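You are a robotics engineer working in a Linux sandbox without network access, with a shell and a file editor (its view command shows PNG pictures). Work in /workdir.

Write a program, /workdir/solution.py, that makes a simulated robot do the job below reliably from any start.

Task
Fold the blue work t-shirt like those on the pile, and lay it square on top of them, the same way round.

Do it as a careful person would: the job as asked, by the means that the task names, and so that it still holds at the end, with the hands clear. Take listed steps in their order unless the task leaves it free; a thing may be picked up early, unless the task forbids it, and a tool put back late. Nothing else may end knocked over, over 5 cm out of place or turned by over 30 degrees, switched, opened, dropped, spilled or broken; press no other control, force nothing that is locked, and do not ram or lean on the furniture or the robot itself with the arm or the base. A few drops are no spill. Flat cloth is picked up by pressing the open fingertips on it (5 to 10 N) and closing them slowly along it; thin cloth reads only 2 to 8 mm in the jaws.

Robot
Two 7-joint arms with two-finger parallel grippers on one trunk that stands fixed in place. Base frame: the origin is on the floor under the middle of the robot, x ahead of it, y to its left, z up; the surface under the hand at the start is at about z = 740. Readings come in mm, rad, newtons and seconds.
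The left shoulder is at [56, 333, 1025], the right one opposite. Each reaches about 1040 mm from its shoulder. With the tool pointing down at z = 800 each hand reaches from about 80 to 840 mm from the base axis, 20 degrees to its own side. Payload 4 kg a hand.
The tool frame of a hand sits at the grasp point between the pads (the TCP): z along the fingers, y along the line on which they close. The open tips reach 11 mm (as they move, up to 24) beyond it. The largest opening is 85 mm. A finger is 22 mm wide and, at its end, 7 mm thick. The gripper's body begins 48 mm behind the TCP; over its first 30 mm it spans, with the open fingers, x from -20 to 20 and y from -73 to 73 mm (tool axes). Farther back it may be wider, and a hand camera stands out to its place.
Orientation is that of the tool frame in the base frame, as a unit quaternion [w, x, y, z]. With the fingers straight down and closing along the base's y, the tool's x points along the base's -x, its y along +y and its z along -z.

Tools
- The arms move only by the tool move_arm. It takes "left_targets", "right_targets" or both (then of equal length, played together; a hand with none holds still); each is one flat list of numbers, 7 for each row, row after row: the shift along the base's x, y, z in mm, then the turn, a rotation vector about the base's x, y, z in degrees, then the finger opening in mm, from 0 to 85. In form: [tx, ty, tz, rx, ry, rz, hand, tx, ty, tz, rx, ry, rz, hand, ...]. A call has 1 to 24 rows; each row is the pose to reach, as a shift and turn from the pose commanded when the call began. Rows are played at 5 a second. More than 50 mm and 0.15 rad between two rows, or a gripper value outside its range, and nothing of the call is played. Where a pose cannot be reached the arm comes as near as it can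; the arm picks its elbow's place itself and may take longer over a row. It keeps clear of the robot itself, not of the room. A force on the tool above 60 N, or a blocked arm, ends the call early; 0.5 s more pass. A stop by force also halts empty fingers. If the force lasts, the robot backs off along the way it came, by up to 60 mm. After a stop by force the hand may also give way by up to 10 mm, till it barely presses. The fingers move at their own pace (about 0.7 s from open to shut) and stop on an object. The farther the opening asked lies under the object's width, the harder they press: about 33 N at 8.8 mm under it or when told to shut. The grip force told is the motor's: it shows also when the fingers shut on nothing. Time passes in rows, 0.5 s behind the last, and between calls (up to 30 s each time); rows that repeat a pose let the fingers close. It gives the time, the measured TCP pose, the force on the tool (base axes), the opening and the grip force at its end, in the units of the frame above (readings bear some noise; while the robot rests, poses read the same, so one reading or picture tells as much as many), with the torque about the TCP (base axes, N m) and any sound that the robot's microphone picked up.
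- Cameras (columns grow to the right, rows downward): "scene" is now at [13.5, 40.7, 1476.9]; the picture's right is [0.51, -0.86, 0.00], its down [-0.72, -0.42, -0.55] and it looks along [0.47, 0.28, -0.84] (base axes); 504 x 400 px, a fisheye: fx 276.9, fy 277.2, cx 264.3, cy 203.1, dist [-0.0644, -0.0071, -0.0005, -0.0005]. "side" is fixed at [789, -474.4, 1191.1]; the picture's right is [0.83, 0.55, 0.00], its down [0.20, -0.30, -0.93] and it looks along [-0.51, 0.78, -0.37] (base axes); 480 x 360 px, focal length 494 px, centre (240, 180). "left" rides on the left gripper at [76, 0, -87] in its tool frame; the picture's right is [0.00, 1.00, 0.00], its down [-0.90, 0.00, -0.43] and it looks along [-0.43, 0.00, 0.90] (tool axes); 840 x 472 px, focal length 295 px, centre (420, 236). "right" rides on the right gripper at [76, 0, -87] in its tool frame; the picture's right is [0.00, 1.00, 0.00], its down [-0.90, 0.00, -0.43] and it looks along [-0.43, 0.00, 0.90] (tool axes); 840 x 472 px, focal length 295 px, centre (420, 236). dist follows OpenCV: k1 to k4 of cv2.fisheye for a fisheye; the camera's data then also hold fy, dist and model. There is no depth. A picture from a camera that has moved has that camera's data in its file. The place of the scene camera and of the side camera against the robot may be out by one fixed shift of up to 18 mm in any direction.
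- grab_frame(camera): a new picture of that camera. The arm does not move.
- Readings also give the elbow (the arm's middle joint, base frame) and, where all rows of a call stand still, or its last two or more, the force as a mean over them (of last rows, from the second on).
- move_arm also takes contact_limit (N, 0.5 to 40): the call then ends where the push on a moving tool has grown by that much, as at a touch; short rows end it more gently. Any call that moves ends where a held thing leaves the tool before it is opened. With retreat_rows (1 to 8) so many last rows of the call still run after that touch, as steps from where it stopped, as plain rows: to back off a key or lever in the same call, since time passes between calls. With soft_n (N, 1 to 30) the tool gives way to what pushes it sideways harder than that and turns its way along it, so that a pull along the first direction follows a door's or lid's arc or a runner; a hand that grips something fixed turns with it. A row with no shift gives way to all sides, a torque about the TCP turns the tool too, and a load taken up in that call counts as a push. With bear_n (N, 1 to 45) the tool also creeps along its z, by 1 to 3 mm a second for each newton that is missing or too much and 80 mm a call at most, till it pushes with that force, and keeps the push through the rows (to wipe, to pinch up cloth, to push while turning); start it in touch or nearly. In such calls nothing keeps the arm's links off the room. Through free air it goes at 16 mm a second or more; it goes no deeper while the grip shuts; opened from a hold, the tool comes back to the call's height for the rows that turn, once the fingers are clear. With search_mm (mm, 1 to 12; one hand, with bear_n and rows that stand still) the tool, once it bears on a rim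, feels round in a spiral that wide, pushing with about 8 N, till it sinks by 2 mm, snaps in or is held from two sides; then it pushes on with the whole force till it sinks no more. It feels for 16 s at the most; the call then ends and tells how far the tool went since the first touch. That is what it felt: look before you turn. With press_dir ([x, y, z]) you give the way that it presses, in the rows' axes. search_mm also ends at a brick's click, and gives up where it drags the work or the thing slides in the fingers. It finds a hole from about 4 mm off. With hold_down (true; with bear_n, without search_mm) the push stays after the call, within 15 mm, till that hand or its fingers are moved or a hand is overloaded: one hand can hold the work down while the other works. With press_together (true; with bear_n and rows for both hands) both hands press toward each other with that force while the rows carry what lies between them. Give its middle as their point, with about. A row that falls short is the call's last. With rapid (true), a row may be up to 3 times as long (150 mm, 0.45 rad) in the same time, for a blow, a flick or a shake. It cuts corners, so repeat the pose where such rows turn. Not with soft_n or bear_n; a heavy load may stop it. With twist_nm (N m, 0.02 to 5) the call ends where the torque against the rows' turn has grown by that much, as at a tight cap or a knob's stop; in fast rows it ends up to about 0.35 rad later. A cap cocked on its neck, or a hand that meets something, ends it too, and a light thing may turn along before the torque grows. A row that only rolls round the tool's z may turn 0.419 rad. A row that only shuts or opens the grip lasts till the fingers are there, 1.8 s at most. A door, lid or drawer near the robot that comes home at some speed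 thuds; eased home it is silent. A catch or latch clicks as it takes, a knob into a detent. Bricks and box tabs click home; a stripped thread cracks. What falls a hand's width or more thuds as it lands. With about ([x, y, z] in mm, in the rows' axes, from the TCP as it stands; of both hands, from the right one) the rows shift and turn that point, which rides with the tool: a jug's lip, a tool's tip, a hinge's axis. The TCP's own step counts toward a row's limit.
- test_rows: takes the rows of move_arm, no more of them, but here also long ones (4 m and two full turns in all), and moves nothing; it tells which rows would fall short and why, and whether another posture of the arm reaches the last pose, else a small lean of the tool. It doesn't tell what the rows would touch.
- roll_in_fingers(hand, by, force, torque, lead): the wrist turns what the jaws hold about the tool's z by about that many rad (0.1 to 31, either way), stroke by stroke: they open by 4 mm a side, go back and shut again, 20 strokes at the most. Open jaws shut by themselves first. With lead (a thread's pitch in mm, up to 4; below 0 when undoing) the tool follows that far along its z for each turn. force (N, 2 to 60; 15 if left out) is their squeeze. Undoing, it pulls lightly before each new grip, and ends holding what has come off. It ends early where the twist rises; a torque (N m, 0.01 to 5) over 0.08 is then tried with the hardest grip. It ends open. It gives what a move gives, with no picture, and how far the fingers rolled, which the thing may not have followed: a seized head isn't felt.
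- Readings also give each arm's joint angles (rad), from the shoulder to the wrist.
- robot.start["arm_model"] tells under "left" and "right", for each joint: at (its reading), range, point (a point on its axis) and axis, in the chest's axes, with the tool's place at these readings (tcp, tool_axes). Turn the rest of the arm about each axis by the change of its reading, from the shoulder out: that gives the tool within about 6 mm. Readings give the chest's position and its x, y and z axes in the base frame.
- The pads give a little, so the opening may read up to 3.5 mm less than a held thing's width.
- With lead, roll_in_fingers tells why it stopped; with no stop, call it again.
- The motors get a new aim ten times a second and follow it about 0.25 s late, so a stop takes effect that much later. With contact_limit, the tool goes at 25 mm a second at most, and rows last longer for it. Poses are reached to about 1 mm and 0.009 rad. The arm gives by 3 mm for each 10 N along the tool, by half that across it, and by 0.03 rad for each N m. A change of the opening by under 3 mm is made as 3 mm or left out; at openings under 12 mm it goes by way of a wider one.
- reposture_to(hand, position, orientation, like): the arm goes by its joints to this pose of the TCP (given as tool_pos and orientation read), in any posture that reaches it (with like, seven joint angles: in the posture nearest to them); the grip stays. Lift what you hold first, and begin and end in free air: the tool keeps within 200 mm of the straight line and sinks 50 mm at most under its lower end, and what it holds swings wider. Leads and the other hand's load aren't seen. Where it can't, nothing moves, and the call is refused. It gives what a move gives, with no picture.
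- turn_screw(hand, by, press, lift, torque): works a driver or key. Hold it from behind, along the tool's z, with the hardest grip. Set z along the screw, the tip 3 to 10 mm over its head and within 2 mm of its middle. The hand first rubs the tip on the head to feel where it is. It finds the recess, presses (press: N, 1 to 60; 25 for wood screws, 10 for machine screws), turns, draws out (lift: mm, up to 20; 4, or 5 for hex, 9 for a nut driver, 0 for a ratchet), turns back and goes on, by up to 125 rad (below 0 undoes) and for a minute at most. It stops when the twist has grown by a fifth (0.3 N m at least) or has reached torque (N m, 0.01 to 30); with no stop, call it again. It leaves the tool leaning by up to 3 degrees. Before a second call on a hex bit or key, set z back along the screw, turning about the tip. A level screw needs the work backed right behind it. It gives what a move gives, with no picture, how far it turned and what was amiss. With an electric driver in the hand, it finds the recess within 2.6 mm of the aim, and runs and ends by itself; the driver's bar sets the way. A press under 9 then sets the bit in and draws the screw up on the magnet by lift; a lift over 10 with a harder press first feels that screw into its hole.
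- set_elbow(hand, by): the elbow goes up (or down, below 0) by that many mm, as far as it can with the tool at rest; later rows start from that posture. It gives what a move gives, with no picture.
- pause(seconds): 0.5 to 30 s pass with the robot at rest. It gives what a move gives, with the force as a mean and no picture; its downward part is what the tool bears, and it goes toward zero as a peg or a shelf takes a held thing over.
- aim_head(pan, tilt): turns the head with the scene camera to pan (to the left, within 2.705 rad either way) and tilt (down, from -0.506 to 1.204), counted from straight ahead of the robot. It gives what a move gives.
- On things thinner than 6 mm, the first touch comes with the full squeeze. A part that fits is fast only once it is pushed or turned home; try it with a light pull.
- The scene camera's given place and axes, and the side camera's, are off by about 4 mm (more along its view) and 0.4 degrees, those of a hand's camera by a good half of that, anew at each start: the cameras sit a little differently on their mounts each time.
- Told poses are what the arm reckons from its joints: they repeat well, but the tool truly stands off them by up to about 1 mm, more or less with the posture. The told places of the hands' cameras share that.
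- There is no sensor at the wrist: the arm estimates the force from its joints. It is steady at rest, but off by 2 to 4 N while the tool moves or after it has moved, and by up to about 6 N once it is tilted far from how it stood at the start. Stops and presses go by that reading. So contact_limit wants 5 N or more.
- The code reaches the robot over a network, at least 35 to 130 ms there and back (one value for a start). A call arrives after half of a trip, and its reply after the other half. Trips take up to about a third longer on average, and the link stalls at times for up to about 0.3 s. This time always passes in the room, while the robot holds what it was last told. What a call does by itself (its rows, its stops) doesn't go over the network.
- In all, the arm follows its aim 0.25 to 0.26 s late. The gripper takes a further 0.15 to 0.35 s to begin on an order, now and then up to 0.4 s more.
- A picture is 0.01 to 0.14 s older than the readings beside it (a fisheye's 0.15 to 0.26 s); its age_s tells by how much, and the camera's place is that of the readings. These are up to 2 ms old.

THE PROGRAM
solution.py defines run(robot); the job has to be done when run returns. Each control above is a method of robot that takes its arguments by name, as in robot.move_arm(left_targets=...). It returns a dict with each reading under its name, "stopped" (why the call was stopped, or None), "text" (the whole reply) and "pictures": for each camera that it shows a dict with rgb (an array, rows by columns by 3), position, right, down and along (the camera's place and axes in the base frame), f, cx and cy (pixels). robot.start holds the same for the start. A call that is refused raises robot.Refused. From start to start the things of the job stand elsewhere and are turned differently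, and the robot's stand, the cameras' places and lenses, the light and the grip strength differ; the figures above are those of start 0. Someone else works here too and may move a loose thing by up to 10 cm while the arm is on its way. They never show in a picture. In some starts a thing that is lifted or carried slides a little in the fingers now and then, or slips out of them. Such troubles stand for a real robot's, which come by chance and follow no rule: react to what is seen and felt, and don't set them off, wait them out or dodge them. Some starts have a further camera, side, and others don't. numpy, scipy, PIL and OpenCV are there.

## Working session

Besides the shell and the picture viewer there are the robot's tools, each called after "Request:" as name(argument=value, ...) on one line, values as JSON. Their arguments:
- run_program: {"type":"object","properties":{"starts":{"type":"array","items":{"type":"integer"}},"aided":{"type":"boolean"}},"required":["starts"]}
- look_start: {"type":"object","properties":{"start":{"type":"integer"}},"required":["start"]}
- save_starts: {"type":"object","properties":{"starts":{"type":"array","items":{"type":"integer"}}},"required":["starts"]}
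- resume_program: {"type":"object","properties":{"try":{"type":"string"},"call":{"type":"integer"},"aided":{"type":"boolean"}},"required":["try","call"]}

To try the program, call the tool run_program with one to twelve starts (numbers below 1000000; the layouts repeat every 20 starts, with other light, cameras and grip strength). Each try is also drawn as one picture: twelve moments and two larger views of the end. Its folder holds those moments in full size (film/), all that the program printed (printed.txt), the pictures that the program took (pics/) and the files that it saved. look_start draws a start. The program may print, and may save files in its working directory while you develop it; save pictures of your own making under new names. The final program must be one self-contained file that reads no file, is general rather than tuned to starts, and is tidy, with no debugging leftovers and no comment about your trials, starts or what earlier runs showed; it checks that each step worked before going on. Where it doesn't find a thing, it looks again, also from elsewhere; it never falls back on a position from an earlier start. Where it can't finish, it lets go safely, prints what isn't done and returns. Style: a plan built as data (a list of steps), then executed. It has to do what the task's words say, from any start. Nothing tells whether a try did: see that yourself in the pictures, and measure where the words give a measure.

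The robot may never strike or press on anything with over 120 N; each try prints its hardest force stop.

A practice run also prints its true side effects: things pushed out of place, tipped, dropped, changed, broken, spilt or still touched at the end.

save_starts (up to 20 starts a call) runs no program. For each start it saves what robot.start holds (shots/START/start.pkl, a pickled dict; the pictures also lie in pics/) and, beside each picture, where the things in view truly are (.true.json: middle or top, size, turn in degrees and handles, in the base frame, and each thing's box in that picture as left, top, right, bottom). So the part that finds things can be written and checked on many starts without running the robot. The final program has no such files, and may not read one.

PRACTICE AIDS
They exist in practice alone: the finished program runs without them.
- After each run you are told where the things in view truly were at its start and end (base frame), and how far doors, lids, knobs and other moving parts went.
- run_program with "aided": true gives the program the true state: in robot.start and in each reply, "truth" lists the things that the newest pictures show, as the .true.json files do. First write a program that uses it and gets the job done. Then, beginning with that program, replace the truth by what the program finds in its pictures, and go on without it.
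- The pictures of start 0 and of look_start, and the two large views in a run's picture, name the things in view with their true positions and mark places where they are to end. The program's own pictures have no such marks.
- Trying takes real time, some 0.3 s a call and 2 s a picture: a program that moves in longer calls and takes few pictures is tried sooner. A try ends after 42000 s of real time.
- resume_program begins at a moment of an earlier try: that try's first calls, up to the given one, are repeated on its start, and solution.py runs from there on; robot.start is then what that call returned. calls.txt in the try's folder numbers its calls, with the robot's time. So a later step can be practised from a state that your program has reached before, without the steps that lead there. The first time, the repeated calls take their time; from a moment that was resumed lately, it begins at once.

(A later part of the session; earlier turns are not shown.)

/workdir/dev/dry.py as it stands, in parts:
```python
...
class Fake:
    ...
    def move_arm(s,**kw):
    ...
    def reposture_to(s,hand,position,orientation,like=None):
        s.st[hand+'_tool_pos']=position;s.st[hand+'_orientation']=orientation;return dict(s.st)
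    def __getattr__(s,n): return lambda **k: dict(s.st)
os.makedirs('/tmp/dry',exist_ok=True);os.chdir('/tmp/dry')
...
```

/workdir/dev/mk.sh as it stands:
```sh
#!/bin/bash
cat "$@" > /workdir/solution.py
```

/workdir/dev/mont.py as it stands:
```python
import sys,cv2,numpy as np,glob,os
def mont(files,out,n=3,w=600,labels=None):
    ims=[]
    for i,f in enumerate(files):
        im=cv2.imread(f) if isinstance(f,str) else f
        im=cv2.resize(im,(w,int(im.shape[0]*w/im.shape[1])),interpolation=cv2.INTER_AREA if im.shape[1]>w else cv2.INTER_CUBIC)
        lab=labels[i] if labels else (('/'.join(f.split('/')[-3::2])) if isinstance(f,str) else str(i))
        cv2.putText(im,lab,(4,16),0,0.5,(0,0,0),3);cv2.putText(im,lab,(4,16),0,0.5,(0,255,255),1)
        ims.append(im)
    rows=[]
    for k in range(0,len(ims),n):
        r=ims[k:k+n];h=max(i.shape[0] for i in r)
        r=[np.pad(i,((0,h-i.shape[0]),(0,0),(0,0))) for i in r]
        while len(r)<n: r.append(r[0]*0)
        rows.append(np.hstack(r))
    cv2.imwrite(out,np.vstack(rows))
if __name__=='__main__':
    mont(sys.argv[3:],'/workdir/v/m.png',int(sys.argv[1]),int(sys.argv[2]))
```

View /workdir/v/a.png

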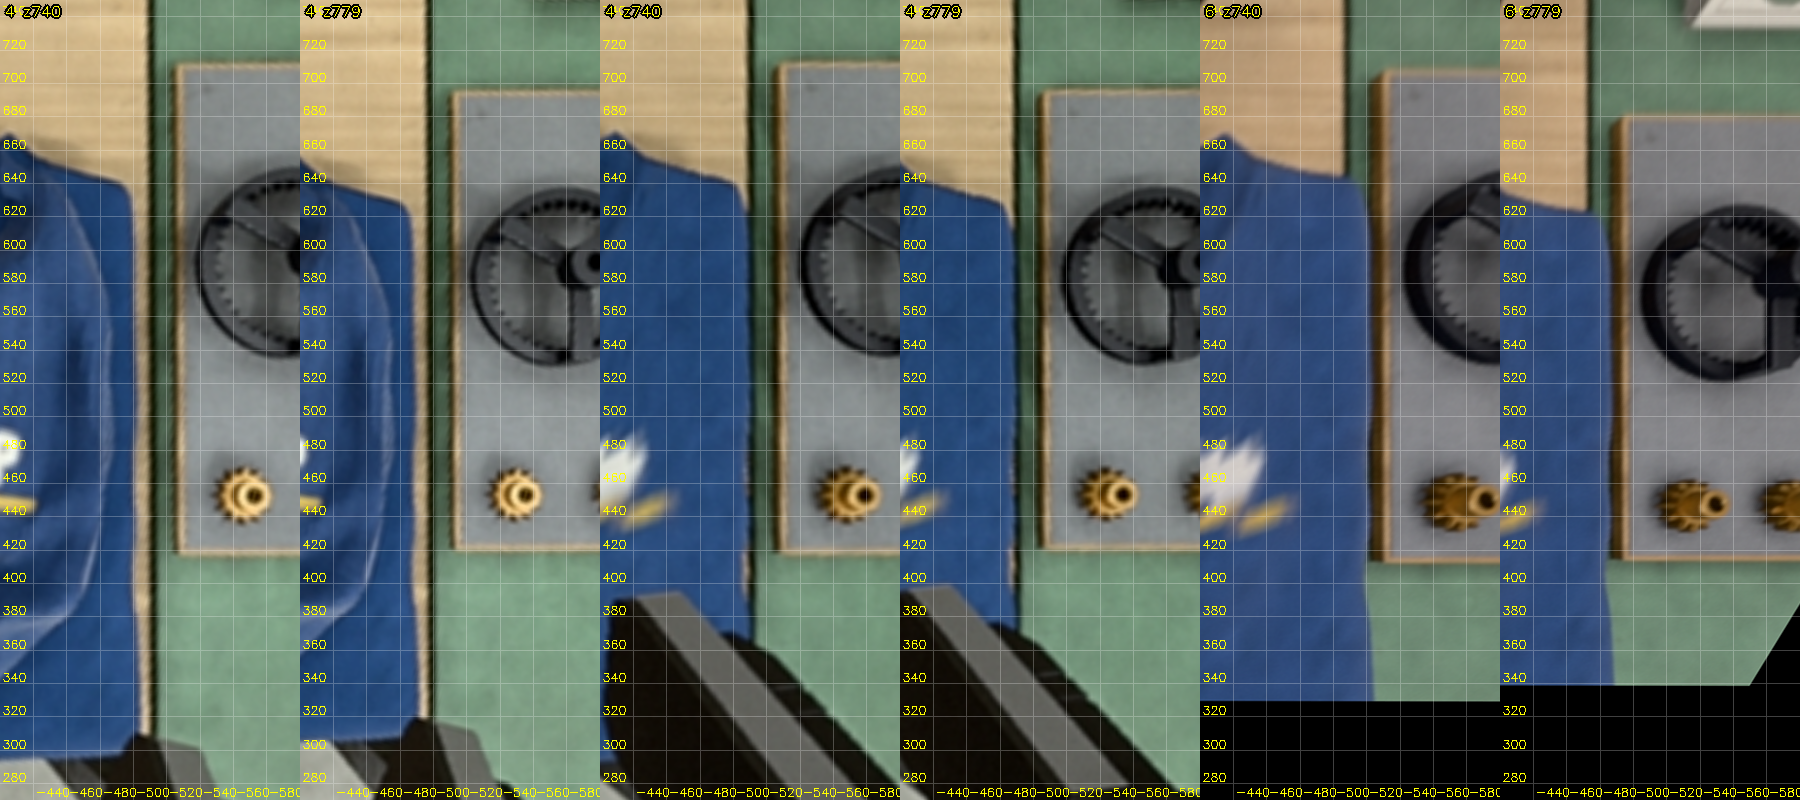

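```bash
cd /workdir/dev; cat > lib3.py <<'E'
import time, builtins, traceback
import numpy as np
import cv2
from scipy import ndimage
from scipy.spatial.transform import Rotation as Rot
_LOG = open("log.txt", "w")
def print(*a, **k):
    builtins.print(*a, file=_LOG, flush=True)

HANDS = ("left", "right")
SIDE = {"left": 1, "right": -1}
OTHER = {"left": "right", "right": "left"}
SHOULDER = {"left": np.array([60.0, 330, 1025]), "right": np.array([60.0, -330, 1025])}
UPPER, FORE, TIP = 421.0, 314.0, 22.0
TOOL = 310.0 + TIP
DOWN = Rot.from_quat([1, 0, 0, 0])
TZ = 740.0

def P(xy, z):
    return np.array([xy[0], xy[1], z], float)

def unit(v):
    v = np.asarray(v, float); return v / np.linalg.norm(v)

def heading(v):
    return np.degrees(np.arctan2(v[1], v[0]))

def bearing(h, p):
    return heading(np.asarray(p)[:2] - SHOULDER[h][:2])

def lean(h, p, span=700.0):
    d = np.asarray(p) - SHOULDER[h]
    t = np.radians(np.arange(-40, 100, 0.25))
    r, z = np.hypot(d[0], d[1]) - TOOL * np.sin(t), d[2] + TOOL * np.cos(t)
    n = np.hypot(r, z)
    fore = np.arctan2(z, r) - np.arccos(np.clip((n * n + FORE ** 2 - UPPER ** 2) / (2 * n * FORE), -1, 1))
    bend = fore - (t - np.pi / 2)
    cost = 0.05 * np.abs(np.degrees(t)) + np.maximum(n - span, 0) + np.maximum(300 - n, 0) + 300 * np.maximum(np.abs(bend) - 1.8, 0)
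    return np.degrees(t[np.argmin(cost)])

def attitude(h, p, psi):
    b = np.radians(bearing(h, p))
    t = np.radians(lean(h, p))
    return Rot.from_rotvec(t * np.array([np.sin(b), -np.cos(b), 0])) * Rot.from_euler("z", psi, degrees=True) * DOWN

def pitched(psi, t):
    return Rot.from_euler("ZY", [psi, -t], degrees=True) * DOWN

def level(h, p, psi, free=90, span=712.0):
    a, t = np.meshgrid(psi + np.arange(-free, free + 1, 3.0), np.arange(-60, 61, 1.0))
    d = np.asarray(p) - SHOULDER[h]
    ar, tr = np.radians(a), np.radians(t)
    n = np.sqrt((d[0] - TOOL * np.sin(tr) * np.cos(ar)) ** 2 + (d[1] - TOOL * np.sin(tr) * np.sin(ar)) ** 2 + (d[2] + TOOL * np.cos(tr)) ** 2)
    cost = np.abs(t) + np.maximum(np.abs(t) - 25, 0) + 0.4 * np.abs(a - psi) + 10 * np.maximum(n - span, 0) + 10 * np.maximum(280 - n, 0)
    i = np.argmin(cost)
    return a.flat[i], pitched(a.flat[i], t.flat[i])

def W(pos=None, psi=None, grip=None, rot=None):
    return (pos, psi, grip, rot)

class Rig:
    def __init__(s, robot):
        s.robot = robot
        s.last = robot.start
        s.pos, s.rot, s.grip, s.psi = {}, {}, {}, {}
        for h in HANDS:
            s.sync(h)
            w = s.last[h + "_grip_width"]
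            s.grip[h] = 0.0 if w < 20 and s.last[h + "_finger_force"] > 3 else min(85.0, w)
            z = s.rot[h].apply([0, 0, 1])
            ax = np.cross(z, [0, 0, -1])
            un = Rot.from_rotvec(ax / (np.linalg.norm(ax) + 1e-9) * np.arccos(np.clip(-z[2], -1, 1)))
            s.psi[h] = heading((un * s.rot[h]).apply([1, 0, 0]))
        s.t0 = time.time(); s.n = 0
    def measured(s, h):
        q = s.last[h + "_orientation"]
        r = Rot.from_quat([q[1], q[2], q[3], q[0]])
        return np.array(s.last[h + "_tool_pos"], float) + r.apply([0, 0, TIP]), r
    def sync(s, h):
        s.pos[h], s.rot[h] = s.measured(h)
    def log(s, tag):
        r = s.last; s.n += 1
        print(f"{s.n} [{tag}] real {time.time()-s.t0:.0f} t {r['t']:.1f} {(r['stopped'] or '')[:75]}", *(f"| {h[0]} {np.round(s.measured(h)[0]).astype(int).tolist()} F {r[h+'_wrist_force']} w {r[h+'_grip_width']} g {r[h+'_finger_force']}" for h in HANDS))
    def truth(s):
        out = None
        for t in s.last.get("truth", []) or []:
            if "work" in t["name"]:
                print("   truth", {k: np.round(v).astype(int).tolist() if k != "lies_open" else v for k, v in t.items() if k not in ("name", "box", "corners")})
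                out = t
            if "folded" in t["name"]:
                print("   pile", t["centre"], t["yaw"], t["tilt"])
        return out
    def go(s, left=None, right=None, step=45.0, turn=0.135, hold=0, tag="go", **kw):
        ways = {h: (w if isinstance(w, list) else [w]) for h, w in (("left", left), ("right", right)) if w is not None}
        cur = {h: np.r_[s.pos[h], s.psi[h], s.grip[h]] for h in ways}
        rot = {h: s.rot[h] for h in ways}
        track = {h: [] for h in ways}
        for i in range(max(len(w) for w in ways.values())):
            nxt, off0, off1 = {}, {}, {}
            for h, w in ways.items():
                pos, psi, grip, want = w[min(i, len(w) - 1)]
                v = nxt[h] = cur[h].copy()
                for k, x in ((slice(0, 3), pos), (3, psi), (4, grip)):
                    if x is not None:
                        v[k] = x
                if isinstance(want, str):
                    want = rot[h]
                off0[h] = (rot[h] * attitude(h, cur[h][:3], cur[h][3]).inv()).as_rotvec()
                off1[h] = np.zeros(3) if want is None else (want * attitude(h, v[:3], v[3]).inv()).as_rotvec()
            def at(h, u):
                v = cur[h] + u * (nxt[h] - cur[h])
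                r = Rot.from_rotvec((1 - u) * off0[h] + u * off1[h]) * attitude(h, v[:3], v[3])
                return v, r, v[:3] - r.apply([0, 0, TIP])
            us = np.linspace(0, 1, 41)
            cost = np.zeros(40)
            for h in ways:
                _, rs, ps = zip(*[at(h, u) for u in us])
                rs = Rot.concatenate(rs)
                cost = np.maximum(cost, np.maximum((rs[1:] * rs[:-1].inv()).magnitude() / turn, np.linalg.norm(np.diff(ps, axis=0), axis=1) / step))
            acc = np.r_[0, np.cumsum(cost + 1e-6)]
            k = max(1, int(np.ceil(acc[-1] - 1e-3)))
            for u in np.interp(np.arange(1, k + 1) / k * acc[-1], acc, us):
                for h in ways:
                    track[h].append(at(h, u))
            cur = nxt
            rot = {h: track[h][-1][1] for h in ways}
        for h in ways:
            track[h] += [track[h][-1]] * hold
        total = len(next(iter(track.values())))
        for i in range(0, total, 24):
            args = {}
            for h in ways:
                flat, tcp = [], s.pos[h] - s.rot[h].apply([0, 0, TIP])
                for v, r, p in track[h][i:i + 24]:
                    flat += list(p - tcp) + list(np.degrees((r * s.rot[h].inv()).as_rotvec())) + [min(85.0, max(0.0, v[4]))]
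                args[h + "_targets"] = [round(float(v), 3) for v in flat]
            s.last = s.robot.move_arm(**args, **kw)
            short = False
            for h in ways:
                v, r, _ = track[h][min(i + 23, total - 1)]
                s.pos[h], s.psi[h], s.grip[h], s.rot[h] = v[:3], v[3], v[4], r
                err = np.linalg.norm(s.measured(h)[0] - s.pos[h])
                if s.last["stopped"] or "bear_n" in kw or err > 12:
                    if not s.last["stopped"] and "bear_n" not in kw:
                        print("   SHORT", h, round(err, 1), s.last[h + "_joint angles"], [l for l in s.last["text"].split("\n") if "reach" in l or "row" in l]); short = True
                    s.sync(h)
            s.log(tag)
            if s.last["stopped"] or short:
                break
        return s.last
    def fingers(s, hands, w, **kw):
        s.last = s.robot.move_arm(**{h + "_targets": [0, 0, 0, 0, 0, 0, w] for h in hands}, **kw)
        for h in hands:
            s.grip[h] = w
            if kw: s.sync(h)
        s.log("fingers")
    def post(s, h, p, psi, rot=None):
        rot = rot or attitude(h, p, psi)
        x, y, z, w = rot.as_quat()
        s.last = s.robot.reposture_to(hand=h, position=[float(v) for v in p - rot.apply([0, 0, TIP])], orientation=[w, x, y, z], like=[0, 0.4, 0, 1.4, 0, 1.3, 0])
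        s.sync(h); s.psi[h] = psi; s.log("post")
    def pic(s, cam):
        r = s.robot.grab_frame(camera=cam)
        s.last = {**s.last, **r}; s.n += 1
        return r["pictures"][cam]
    def head(s, pan, tilt):
        s.last = s.robot.aim_head(pan=pan, tilt=tilt); s.n += 1

LAYOUT = {(571,43):0,(607,-282):1,(539,-83):2,(559,-32):3,(431,-20):4,(483,57):5,(579,-406):6,(539,-268):7,(603,128):8,(423,28):9,(555,-187):10,(570,46):11,(497,15):12,(595,124):13,(448,8):14,(611,-512):15,(532,34):16,(537,92):17,(492,-369):18,(469,-403):19}
OFF = {0:(0,0),1:(0,-400),2:(-50,-150),3:(0,-100),4:(-100,-100),5:(-100,-100),6:(-50,-450),7:(-50,-350),8:(0,0),9:(-100,-100),10:(0,-300),11:(0,0),12:(0,-100),13:(0,0),14:(-100,-100),15:(50,-550),16:(-100,-100),17:(0,0),18:(-100,-400),19:(-100,-450)}

def work(r):
    return [t for t in r["truth"] if "work" in t["name"]][0]

def layout(robot):
    c = work(robot.start)["centre"]
    return LAYOUT[min(LAYOUT, key=lambda k: abs(k[0] - c[0]) + abs(k[1] - c[1]))]

def heap_frame(robot):
    t = work(robot.start)
    A = np.array([[466, 22], [571, 77], [502, 172], [513, -3], [696, 124]], float)
    B = np.array(t["own_corners"] + [t["neck"]])[:, :2]
    a = (A - A.mean(0)) @ [1, 1j]; b = (B - B.mean(0)) @ [1, 1j]
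    ang = np.angle((b * a.conj()).sum())
    def f(x, y):
        z = (complex(x, y) - A.mean(0) @ [1, 1j]) * np.exp(1j * ang) + B.mean(0) @ [1, 1j]
        return np.array([z.real, z.imag])
    return f, np.degrees(ang)

def corners(t):
    return [np.array(c[:2], float) for c in t["own_corners"]] + [np.array(t["neck"][:2], float)]

def over(p, q, h, z=756, z0=746):
    p, q = np.asarray(p)[:2], np.asarray(q)[:2]
    return [W(P(p + (q - p) * s, z0 + (z - z0) * s + h * k), rot="keep" if s < 0.2 else None) for s, k in ((0.12, 0.45), (0.35, 0.9), (0.55, 1.0), (0.8, 0.65), (1.0, 0.0))]

def clear(g, h, z=860):
    return W(P(g.pos[h], max(g.pos[h][2], z)))

def release(g, hands, w=32, up=90):
    g.fingers(hands, w)
    g.go(**{h: W(g.pos[h] + [0, 0, up]) for h in hands}, tag="up")

def pinch(g, spots, w=34, z=740, force=6, top=0, free=90):
    ways = {}
    for h, (xy, psi) in spots.items():
        psi, r = level(h, P(xy, z), psi, free)
        ways[h] = [clear(g, h), W(P(xy, z + 110), psi, w), W(P(xy, z + 16 + top), rot=r)]
    g.go(**ways, tag="down")
    for h, (xy, psi) in spots.items():
        g.go(**{h: W(P(xy, z - 14), rot="keep")}, contact_limit=5, step=10, tag="touch")
    g.fingers(spots, 0, bear_n=force, press_dir=[0, 0, -1])

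def view(g, x, y, park=None, z=1210, h="right"):
    r = pitched(0, 25)
    d = P((x, y), z) - r.apply([0, 0, TOOL]) - SHOULDER[h]
    lim = np.sqrt(700 ** 2 - d[0] ** 2 - d[2] ** 2)
    y = np.clip(y, SHOULDER[h][1] - lim, SHOULDER[h][1] + lim)
    kw = {h: [clear(g, h), W(P((x, y), z), 0, 85, r)]}
    if park is not None:
        kw[OTHER[h]] = [clear(g, OTHER[h]), W(park, 0)]
    g.go(**kw, tag="view")
    pic = g.pic(h)
    return pic, g.truth()

def blue_points(pic, x0, x1, y0, y1, z=745, res=2.0):
    X, Y = np.meshgrid(np.arange(x0, x1, res), np.arange(y0, y1, res), indexing="ij")
    d = np.stack([X, Y, X * 0 + z], -1) - np.array(pic["position"])
    zz = d @ np.array(pic["along"])
    u = (pic["cx"] + pic["f"] * (d @ np.array(pic["right"])) / zz).astype(np.float32)
    v = (pic["cy"] + pic["f"] * (d @ np.array(pic["down"])) / zz).astype(np.float32)
    im = cv2.remap(np.asarray(pic["rgb"]).astype(np.float32), u, v, cv2.INTER_LINEAR)
    m = (im[..., 2] - im[..., 0]) / (im[..., 2] + im[..., 0] + 20) > 0.12
    m = ndimage.binary_fill_holes(ndimage.binary_opening(m, iterations=1))
    lab, n = ndimage.label(m)
    m = lab == 1 + np.argmax(np.bincount(lab.ravel())[1:])
    return np.c_[X[m], Y[m]]
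E
cat > e9.py <<'E'

def push(g, y0, y1, x, low=738):
    s = np.sign(y1 - y0)
    a, b = np.array([x, y0]), np.array([x, y1])
    psi, r = level("right", P(a, low), -90, 0)
    _, r1 = level("right", P(b, low), -90, 0)
    g.go(right=[clear(g, "right"), W(P(a, 860), psi, 85), W(P(a, 790), rot=r)], tag="above")
    g.go(right=W(P(a, low), rot=r), contact_limit=6, step=12, tag="in")
    g.go(right=W(P(b, g.pos["right"][2]), rot=r1), step=12, tag="push")
    g.go(right=[W(g.pos["right"] - [0, s * 6, 0], rot="keep"), W(g.pos["right"] + [0, -s * 6, 110])], tag="out")

def run(robot):
    g = Rig(robot)
    k = layout(robot); dx, dy = OFF[k]
    T = lambda x, y, z: np.array([x + dx, y + dy, z], float)
    g.post("right", g.pos["right"], 0)
    view(g, 370 + dx, -352 + dy)
    push(g, -508 + dy, -420 + dy, 480 + dx)
    view(g, 370 + dx, -280 + dy)
    push(g, -105 + dy, -197 + dy, 480 + dx)
    view(g, 370 + dx, -352 + dy)
E
bash mk.sh lib3.py e9.py; sed -i 's/def __getattr__(s,n)/def grab_frame(s,camera): return dict(s.st)\n    def __getattr__(s,n)/' dry.py; python3 dry.py 6 15 10; cat /tmp/dry/log.txt | cut -c1-200
```

```text
6 ok 27.4
15 ok 27.4
10 ok 27.4
1 [post] real 0 t 0.0  | l [376, -14, 1021] F [0.0, 0.0, 0.0] w 85.1 g 0.1 | r [476, -397, 1086] F [0.0, 0.0, 0.0] w 85.1 g 0.0
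2 [view] real 0 t 2.2  | l [376, -14, 1021] F [0.0, 0.0, 0.0] w 85.1 g 0.1 | r [370, -652, 1210] F [0.0, 0.0, 0.0] w 85.1 g 0.0
   truth {'centre': [555, -187, 777], 'top_z': 848, 'own_corners': [[448, -188, 742], [561, -154, 742], [511, -47, 741], [489, -222, 741]], 'lies_open': 0.14, 'neck': [692, -131, 742]}
   pile [481.0, -652.0, 769.0] -89.0 0
   pile [498.0, -647.0, 749.0] -91.0 0
4 [above] real 0 t 6.2  | l [376, -14, 1021] F [0.0, 0.0, 0.0] w 85.1 g 0.1 | r [480, -808, 790] F [0.0, 0.0, 0.0] w 85.1 g 0.0
5 [in] real 0 t 7.8  | l [376, -14, 1021] F [0.0, 0.0, 0.0] w 85.1 g 0.1 | r [480, -808, 738] F [0.0, 0.0, 0.0] w 85.1 g 0.0
6 [push] real 0 t 10.0  | l [376, -14, 1021] F [0.0, 0.0, 0.0] w 85.1 g 0.1 | r [480, -720, 738] F [0.0, 0.0, 0.0] w 85.1 g 0.0
7 [out] real 0 t 11.4  | l [376, -14, 1021] F [0.0, 0.0, 0.0] w 85.1 g 0.1 | r [480, -726, 848] F [0.0, 0.0, 0.0] w 85.1 g 0.0
8 [view] real 0 t 14.8  | l [376, -14, 1021] F [0.0, 0.0, 0.0] w 85.1 g 0.1 | r [370, -580, 1210] F [0.0, 0.0, 0.0] w 85.1 g 0.0
   truth {'centre': [555, -187, 777], 'top_z': 848, 'own_corners': [[448, -188, 742], [561, -154, 742], [511, -47, 741], [489, -222, 741]], 'lies_open': 0.14, 'neck': [692, -131, 742]}
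   pile [481.0, -652.0, 769.0] -89.0 0
   pile [498.0, -647.0, 749.0] -91.0 0
10 [above] real 0 t 18.8  | l [376, -14, 1021] F [0.0, 0.0, 0.0] w 85.1 g 0.1 | r [480, -405, 790] F [0.0, 0.0, 0.0] w 85.1 g 0.0
11 [in] real 0 t 20.4  | l [376, -14, 1021] F [0.0, 0.0, 0.0] w 85.1 g 0.1 | r [480, -405, 738] F [0.0, 0.0, 0.0] w 85.1 g 0.0
12 [push] real 0 t 22.6  | l [376, -14, 1021] F [0.0, 0.0, 0.0] w 85.1 g 0.1 | r [480, -497, 738] F [0.0, 0.0, 0.0] w 85.1 g 0.0
13 [out] real 0 t 24.0  | l [376, -14, 1021] F [0.0, 0.0, 0.0] w 85.1 g 0.1 | r [480, -491, 848] F [0.0, 0.0, 0.0] w 85.1 g 0.0
14 [view] real 0 t 27.4  | l [376, -14, 1021] F [0.0, 0.0, 0.0] w 85.1 g 0.1 | r [370, -652, 1210] F [0.0, 0.0, 0.0] w 85.1 g 0.0
   truth {'centre': [555, -187, 777], 'top_z': 848, 'own_corners': [[448, -188, 742], [561, -154, 742], [511, -47, 741], [489, -222, 741]], 'lies_open': 0.14, 'neck': [692, -131, 742]}
   pile [481.0, -652.0, 769.0] -89.0 0
   pile [498.0, -647.0, 749.0] -91.0 0
```

Request:
run_program(starts=[6,15,10], aided=true)

```text
start 6: the program ran to its end; ended at 44 s after 15 calls; force stops 0; side effects: none; picture: runs/013_start6/film.png
truly, at the start (base frame, mm): blue work t-shirt middle [579.0, -406.0, 777.0], its own corners (two of the hem, then the upper outer ends) [[477.0, -437.0, 742.0], [576.0, -373.0, 742.0], [498.0, -284.0, 741.0], [525.0, -458.0, 741.0]], the middle of its top edge [695.0, -314.0, 742.0], 14% lying open; folded blue t-shirt middle [431.0, -802.0, 769.0], turned -89.0 degrees; folded blue t-shirt middle [448.0, -797.0, 749.0], turned -91.0 degrees; pot brush middle [684.0, 55.0, 802.0], turned -90.0 degrees; brush pot middle [586.0, 45.0, 765.0], turned -90.0 degrees; red towel middle [433.0, 147.0, 767.0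], its own corners [[403.0, 168.0, 745.0], [359.0, 45.0, 745.0], [509.0, 103.0, 768.0], [527.0, 264.0, 741.0]], 25% lying open; steel tray middle [397.0, 137.0, 752.0], turned -90.0 degrees; pot strainer middle [570.0, 141.0, 760.0], turned -90.0 degrees; brush block middle [684.0, 55.0, 753.0], turned -90.0 degrees
truly, at the end (base frame, mm): blue work t-shirt middle [579.0, -406.0, 777.0], its own corners (two of the hem, then the upper outer ends) [[477.0, -437.0, 742.0], [576.0, -373.0, 742.0], [498.0, -284.0, 741.0], [525.0, -458.0, 741.0]], the middle of its top edge [695.0, -314.0, 742.0], 14% lying open; pot brush middle [684.0, 55.0, 802.0], turned -90.0 degrees; brush pot middle [586.0, 45.0, 765.0], turned -90.0 degrees; red towel middle [433.0, 147.0, 767.0], its own corners [[403.0, 168.0, 745.0], [359.0, 45.0, 745.0], [509.0, 103.0, 768.0], [527.0, 264.0, 741.0]], 25% lying open; steel tray middle [397.0, 137.0, 752.0], turned -90.0 degrees; pot strainer middle [570.0, 141.0, 760.0], turned -90.0 degrees; brush block middle [684.0, 55.0, 753.0], turned -90.0 degrees

start 15: the program ran to its end; ended at 42 s after 15 calls; force stops 0; side effects: none; picture: runs/013_start15/film.png
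truly, at the start (base frame, mm): blue work t-shirt middle [611.0, -512.0, 777.0], its own corners (two of the hem, then the upper outer ends) [[508.0, -539.0, 742.0], [610.0, -478.0, 742.0], [536.0, -387.0, 741.0], [556.0, -562.0, 741.0]], the middle of its top edge [732.0, -425.0, 742.0], 14% lying open; red towel middle [533.0, 47.0, 767.0], its own corners [[503.0, 68.0, 745.0], [459.0, -55.0, 745.0], [609.0, 3.0, 768.0], [627.0, 164.0, 741.0]], 25% lying open; steel tray middle [497.0, 37.0, 752.0], turned -90.0 degrees; pot strainer middle [670.0, 41.0, 760.0], turned -90.0 degrees; brush pot middle [686.0, -55.0, 765.0], turned -90.0 degrees; pot brush middle [784.0, -45.0, 802.0], turned -90.0 degrees; pot funnel middle [670.0, 123.0, 762.0], turned -90.0 degrees; dust lid middle [758.0, 37.0, 750.0], turned -90.0 degrees; brush block middle [784.0, -45.0, 753.0], turned -90.0 degrees; folded blue t-shirt middle [531.0, -902.0, 769.0], turned -89.0 degrees; folded blue t-shirt middle [548.0, -897.0, 749.0], turned -91.0 degrees
truly, at the end (base frame, mm): blue work t-shirt middle [611.0, -512.0, 777.0], its own corners (two of the hem, then the upper outer ends) [[508.0, -539.0, 742.0], [610.0, -478.0, 742.0], [536.0, -387.0, 741.0], [556.0, -562.0, 741.0]], the middle of its top edge [732.0, -425.0, 742.0], 14% lying open; red towel middle [533.0, 47.0, 767.0], its own corners [[503.0, 68.0, 745.0], [459.0, -55.0, 745.0], [609.0, 3.0, 768.0], [627.0, 164.0, 741.0]], 25% lying open; steel tray middle [497.0, 37.0, 752.0], turned -90.0 degrees; pot strainer middle [670.0, 41.0, 760.0], turned -90.0 degrees; brush pot middle [686.0, -55.0, 765.0], turned -90.0 degrees; pot brush middle [784.0, -45.0, 802.0], turned -90.0 degrees; pot funnel middle [670.0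, 123.0, 762.0], turned -90.0 degrees; dust lid middle [758.0, 37.0, 750.0], turned -90.0 degrees; brush block middle [784.0, -45.0, 753.0], turned -90.0 degrees

start 10: the program ran to its end; ended at 42 s after 15 calls; force stops 0; side effects: none; picture: runs/013_start10/film.png
truly, at the start (base frame, mm): blue work t-shirt middle [555.0, -187.0, 777.0], its own corners (two of the hem, then the upper outer ends) [[448.0, -188.0, 742.0], [561.0, -154.0, 742.0], [511.0, -47.0, 741.0], [489.0, -222.0, 741.0]], the middle of its top edge [692.0, -131.0, 742.0], 14% lying open; folded blue t-shirt middle [481.0, -652.0, 769.0], turned -89.0 degrees; red towel middle [482.0, 297.0, 767.0], its own corners [[453.0, 318.0, 745.0], [409.0, 195.0, 745.0], [559.0, 253.0, 768.0], [577.0, 415.0, 741.0]], 25% lying open; steel tray middle [447.0, 287.0, 752.0], turned -90.0 degrees; folded blue t-shirt middle [498.0, -647.0, 749.0], turned -91.0 degrees; brush pot middle [636.0, 195.0, 765.0], turned -90.0 degrees
truly, at the end (base frame, mm): blue work t-shirt middle [555.0, -187.0, 777.0], its own corners (two of the hem, then the upper outer ends) [[448.0, -188.0, 742.0], [561.0, -154.0, 742.0], [511.0, -47.0, 741.0], [489.0, -222.0, 741.0]], the middle of its top edge [692.0, -131.0, 742.0], 14% lying open; red towel middle [482.0, 297.0, 767.0], its own corners [[453.0, 318.0, 745.0], [409.0, 195.0, 745.0], [559.0, 253.0, 768.0], [577.0, 415.0, 741.0]], 25% lying open; steel tray middle [447.0, 287.0, 752.0], turned -90.0 degrees; brush pot middle [636.0, 195.0, 765.0], turned -90.0 degrees
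```

```bash
cd /workdir; for k in 6 15 10; do grep -v truth runs/013_start$k/log.txt | sed 's/| l [^|]*//' | cut -c1-200; done; python3 dev/mont.py 3 600 runs/013_start{6,15,10}/pics/0{03,09,15}_right.png
```

```text
1 [post] real 6 t 9.3  | r [453, -601, 1037] F [-2.1, -2.3, -1.1] w 85.1 g 0.1
2 [view] real 8 t 11.7  | r [320, -802, 1210] F [-1.2, 0.0, -0.1] w 85.1 g 0.1
4 [above] real 12 t 15.9  | r [430, -957, 791] F [-1.1, 0.1, -1.2] w 85.1 g 0.1
5 [in] real 14 t 18.6  | r [430, -958, 738] F [-0.4, -1.1, -0.4] w 85.1 g 0.0
6 [push] real 19 t 21.6  | r [430, -871, 738] F [-2.8, -1.5, -1.0] w 85.1 g 0.1
7 [out] real 21 t 23.8  | r [430, -876, 848] F [-1.7, -1.2, 0.0] w 85.1 g 0.1
8 [view] real 23 t 27.3  | r [320, -729, 1210] F [-0.9, -0.5, -0.7] w 85.1 g 0.1
10 [above] real 28 t 32.2  | r [431, -555, 790] F [-1.4, -2.3, -2.3] w 85.1 g 0.0
11 [in] real 30 t 35.0  | r [430, -555, 739] F [-0.7, -0.9, -0.6] w 85.1 g 0.1
12 [push] real 34 t 37.9  | r [430, -646, 738] F [-1.1, -1.6, -1.5] w 85.1 g 0.0
13 [out] real 36 t 40.1  | r [430, -640, 847] F [-1.6, -1.6, -1.1] w 85.1 g 0.1
14 [view] real 39 t 43.5  | r [320, -802, 1210] F [-3.1, -1.9, -0.9] w 85.1 g 0.0
1 [post] real 6 t 9.2  | r [468, -590, 996] F [1.4, 0.4, 1.3] w 85.1 g 0.1
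2 [view] real 9 t 11.6  | r [420, -783, 1210] F [1.2, 0.5, -1.9] w 85.1 g 0.0
4 [above] real 12 t 15.9  | r [530, -1058, 790] F [1.7, -0.2, -0.1] w 85.1 g 0.1
5 [in] real 16 t 17.8 stopped in row 3 (right hand): the force on the tool changed by as much as  | r [530, -1058, 770] F [0.9, 0.5, 1.4] w 85.1 g 0.0
6 [push] real 22 t 20.5  | r [529, -970, 771] F [0.1, -1.1, 0.0] w 85.1 g 0.1
7 [out] real 25 t 22.2  | r [529, -976, 881] F [0.6, 0.2, 1.3] w 85.1 g 0.0
8 [view] real 28 t 26.1  | r [421, -783, 1210] F [-0.6, -0.6, -0.5] w 85.1 g 0.1
10 [above] real 33 t 31.1  | r [530, -655, 791] F [0.7, -1.0, 0.8] w 85.1 g 0.0
11 [in] real 35 t 33.8  | r [530, -655, 738] F [1.0, 0.9, 0.6] w 85.1 g 0.0
12 [push] real 38 t 36.1  | r [529, -748, 739] F [1.0, 0.8, -0.6] w 85.1 g 0.1
13 [out] real 40 t 38.2  | r [530, -740, 848] F [0.0, 0.2, 0.7] w 85.1 g 0.0
14 [view] real 43 t 41.8  | r [420, -784, 1210] F [1.1, -0.1, 0.3] w 85.1 g 0.0
1 [post] real 6 t 8.6  | r [476, -397, 1086] F [-1.0, -0.1, 0.0] w 85.1 g 0.1
2 [view] real 9 t 11.5  | r [370, -651, 1210] F [-1.3, 0.8, -0.9] w 85.1 g 0.1
4 [above] real 12 t 15.6  | r [481, -807, 791] F [1.0, 1.1, 0.2] w 85.1 g 0.1
5 [in] real 15 t 19.0  | r [480, -808, 739] F [0.0, 1.0, 1.2] w 85.1 g 0.1
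6 [push] real 19 t 21.2  | r [480, -720, 739] F [-0.4, -1.9, 1.7] w 85.1 g 0.3
7 [out] real 21 t 23.3  | r [480, -726, 847] F [-1.4, 1.3, 0.1] w 85.1 g 0.0
8 [view] real 24 t 26.8  | r [370, -580, 1209] F [0.1, 0.3, -0.3] w 85.1 g 0.1
10 [above] real 27 t 30.9  | r [480, -405, 790] F [-0.9, 0.6, 0.5] w 85.1 g 0.2
11 [in] real 29 t 33.5  | r [479, -405, 737] F [-0.5, 0.6, -0.3] w 85.1 g 0.2
12 [push] real 34 t 36.4  | r [480, -496, 738] F [-0.4, 1.3, -0.6] w 85.1 g 0.0
13 [out] real 35 t 38.5  | r [480, -492, 848] F [-1.0, 0.6, -1.0] w 85.1 g 0.0
14 [view] real 38 t 42.1  | r [369, -652, 1209] F [-1.0, 0.6, -0.1] w 85.1 g 0.0[ WARN:0@0.011] global loadsave.cpp:275 findDecoder imread_('runs/013_start6/pics/003_right.png'): can't open/read file: check file path/integrity
Traceback (most recent call last):
  File "/workdir/dev/mont.py", line 18, in <module>
    mont(sys.argv[3:],'/workdir/v/m.png',int(sys.argv[1]),int(sys.argv[2]))
    ~~~~^^^^^^^^^^^^^^^^^^^^^^^^^^^^^^^^^^^^^^^^^^^^^^^^^^^^^^^^^^^^^^^^^^^
  File "/workdir/dev/mont.py", line 6, in mont
    im=cv2.resize(im,(w,int(im.shape[0]*w/im.shape[1])),interpolation=cv2.INTER_AREA if im.shape[1]>w else cv2.INTER_CUBIC)
                            ^^^^^^^^
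AttributeError: 'NoneType' object has no attribute 'shape'
```

View /workdir/v/m.png

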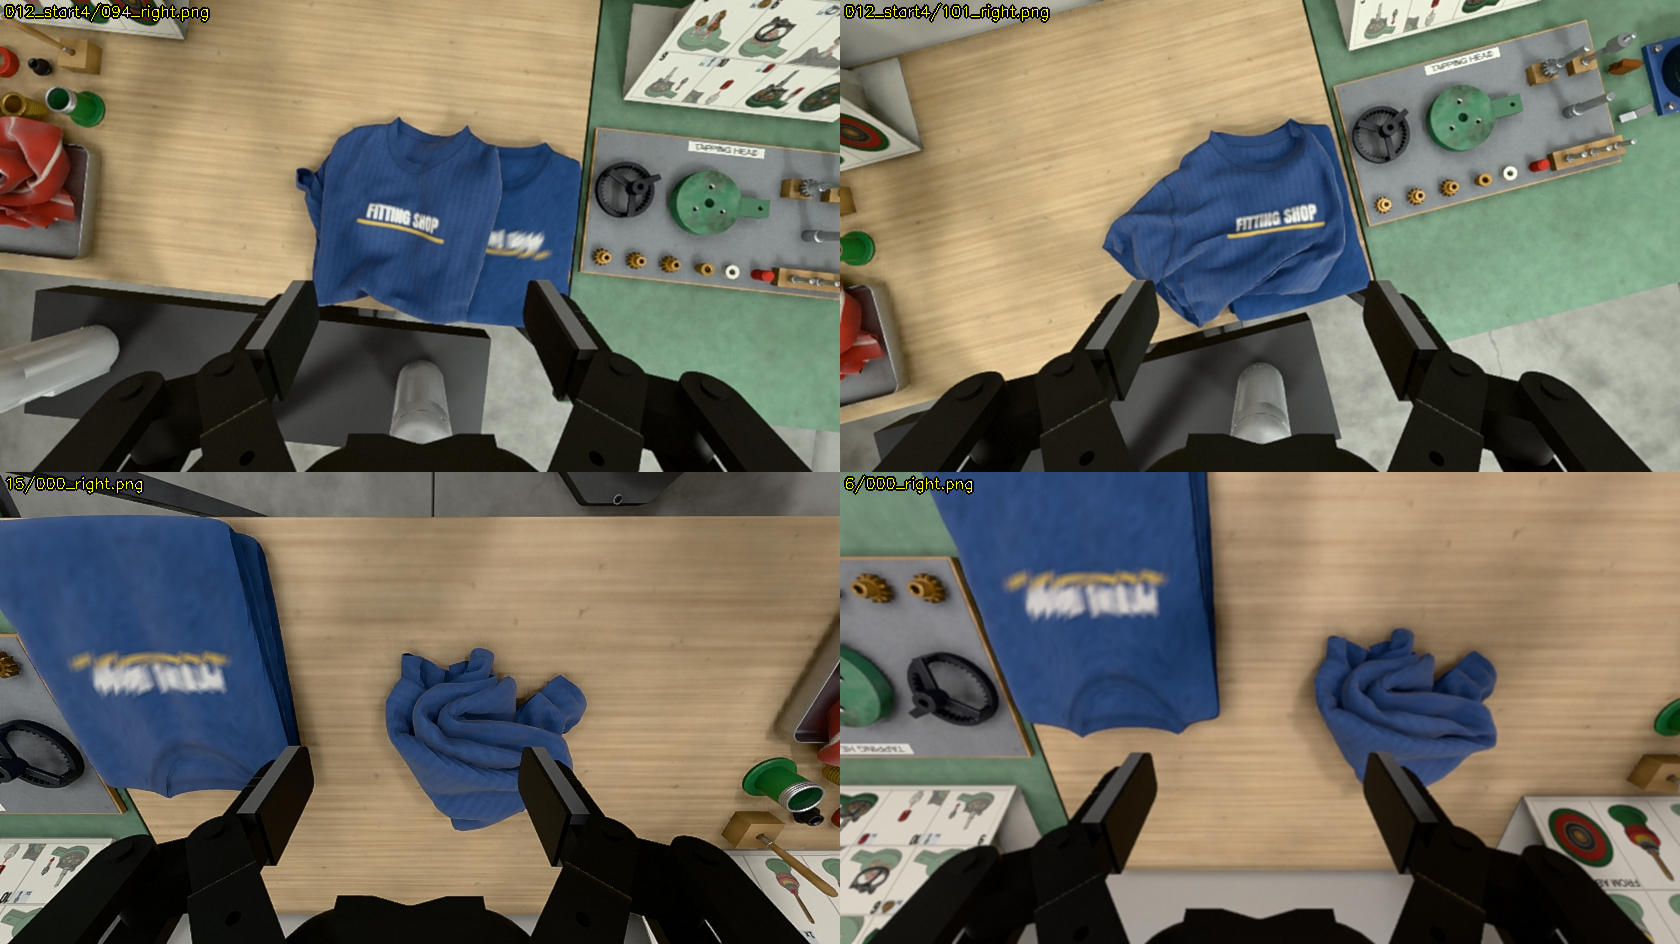

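```bash
cd /workdir; ls runs/013_start6/pics; python3 dev/mont.py 3 600 $(ls runs/013_start{6,15,10}/pics/*_right.png | grep -v /000); grep -n "pile\|truth" runs/013_start6/log.txt
```

```text
000_left.json
000_left.png
000_right.json
000_right.png
000_scene.json
000_scene.png
000_side.json
000_side.png
004_right.json
004_right.png
013_right.json
013_right.png
021_right.json
021_right.png
3:   truth {'centre': [579, -406, 777], 'top_z': 848, 'own_corners': [[477, -437, 742], [576, -373, 742], [498, -284, 741], [525, -458, 741]], 'lies_open': 0.14, 'neck': [695, -314, 742]}
9:   truth {'centre': [579, -406, 777], 'top_z': 848, 'own_corners': [[477, -437, 742], [576, -373, 742], [498, -284, 741], [525, -458, 741]], 'lies_open': 0.14, 'neck': [695, -314, 742]}
15:   truth {'centre': [579, -406, 777], 'top_z': 848, 'own_corners': [[477, -437, 742], [576, -373, 742], [498, -284, 741], [525, -458, 741]], 'lies_open': 0.14, 'neck': [695, -314, 742]}
```

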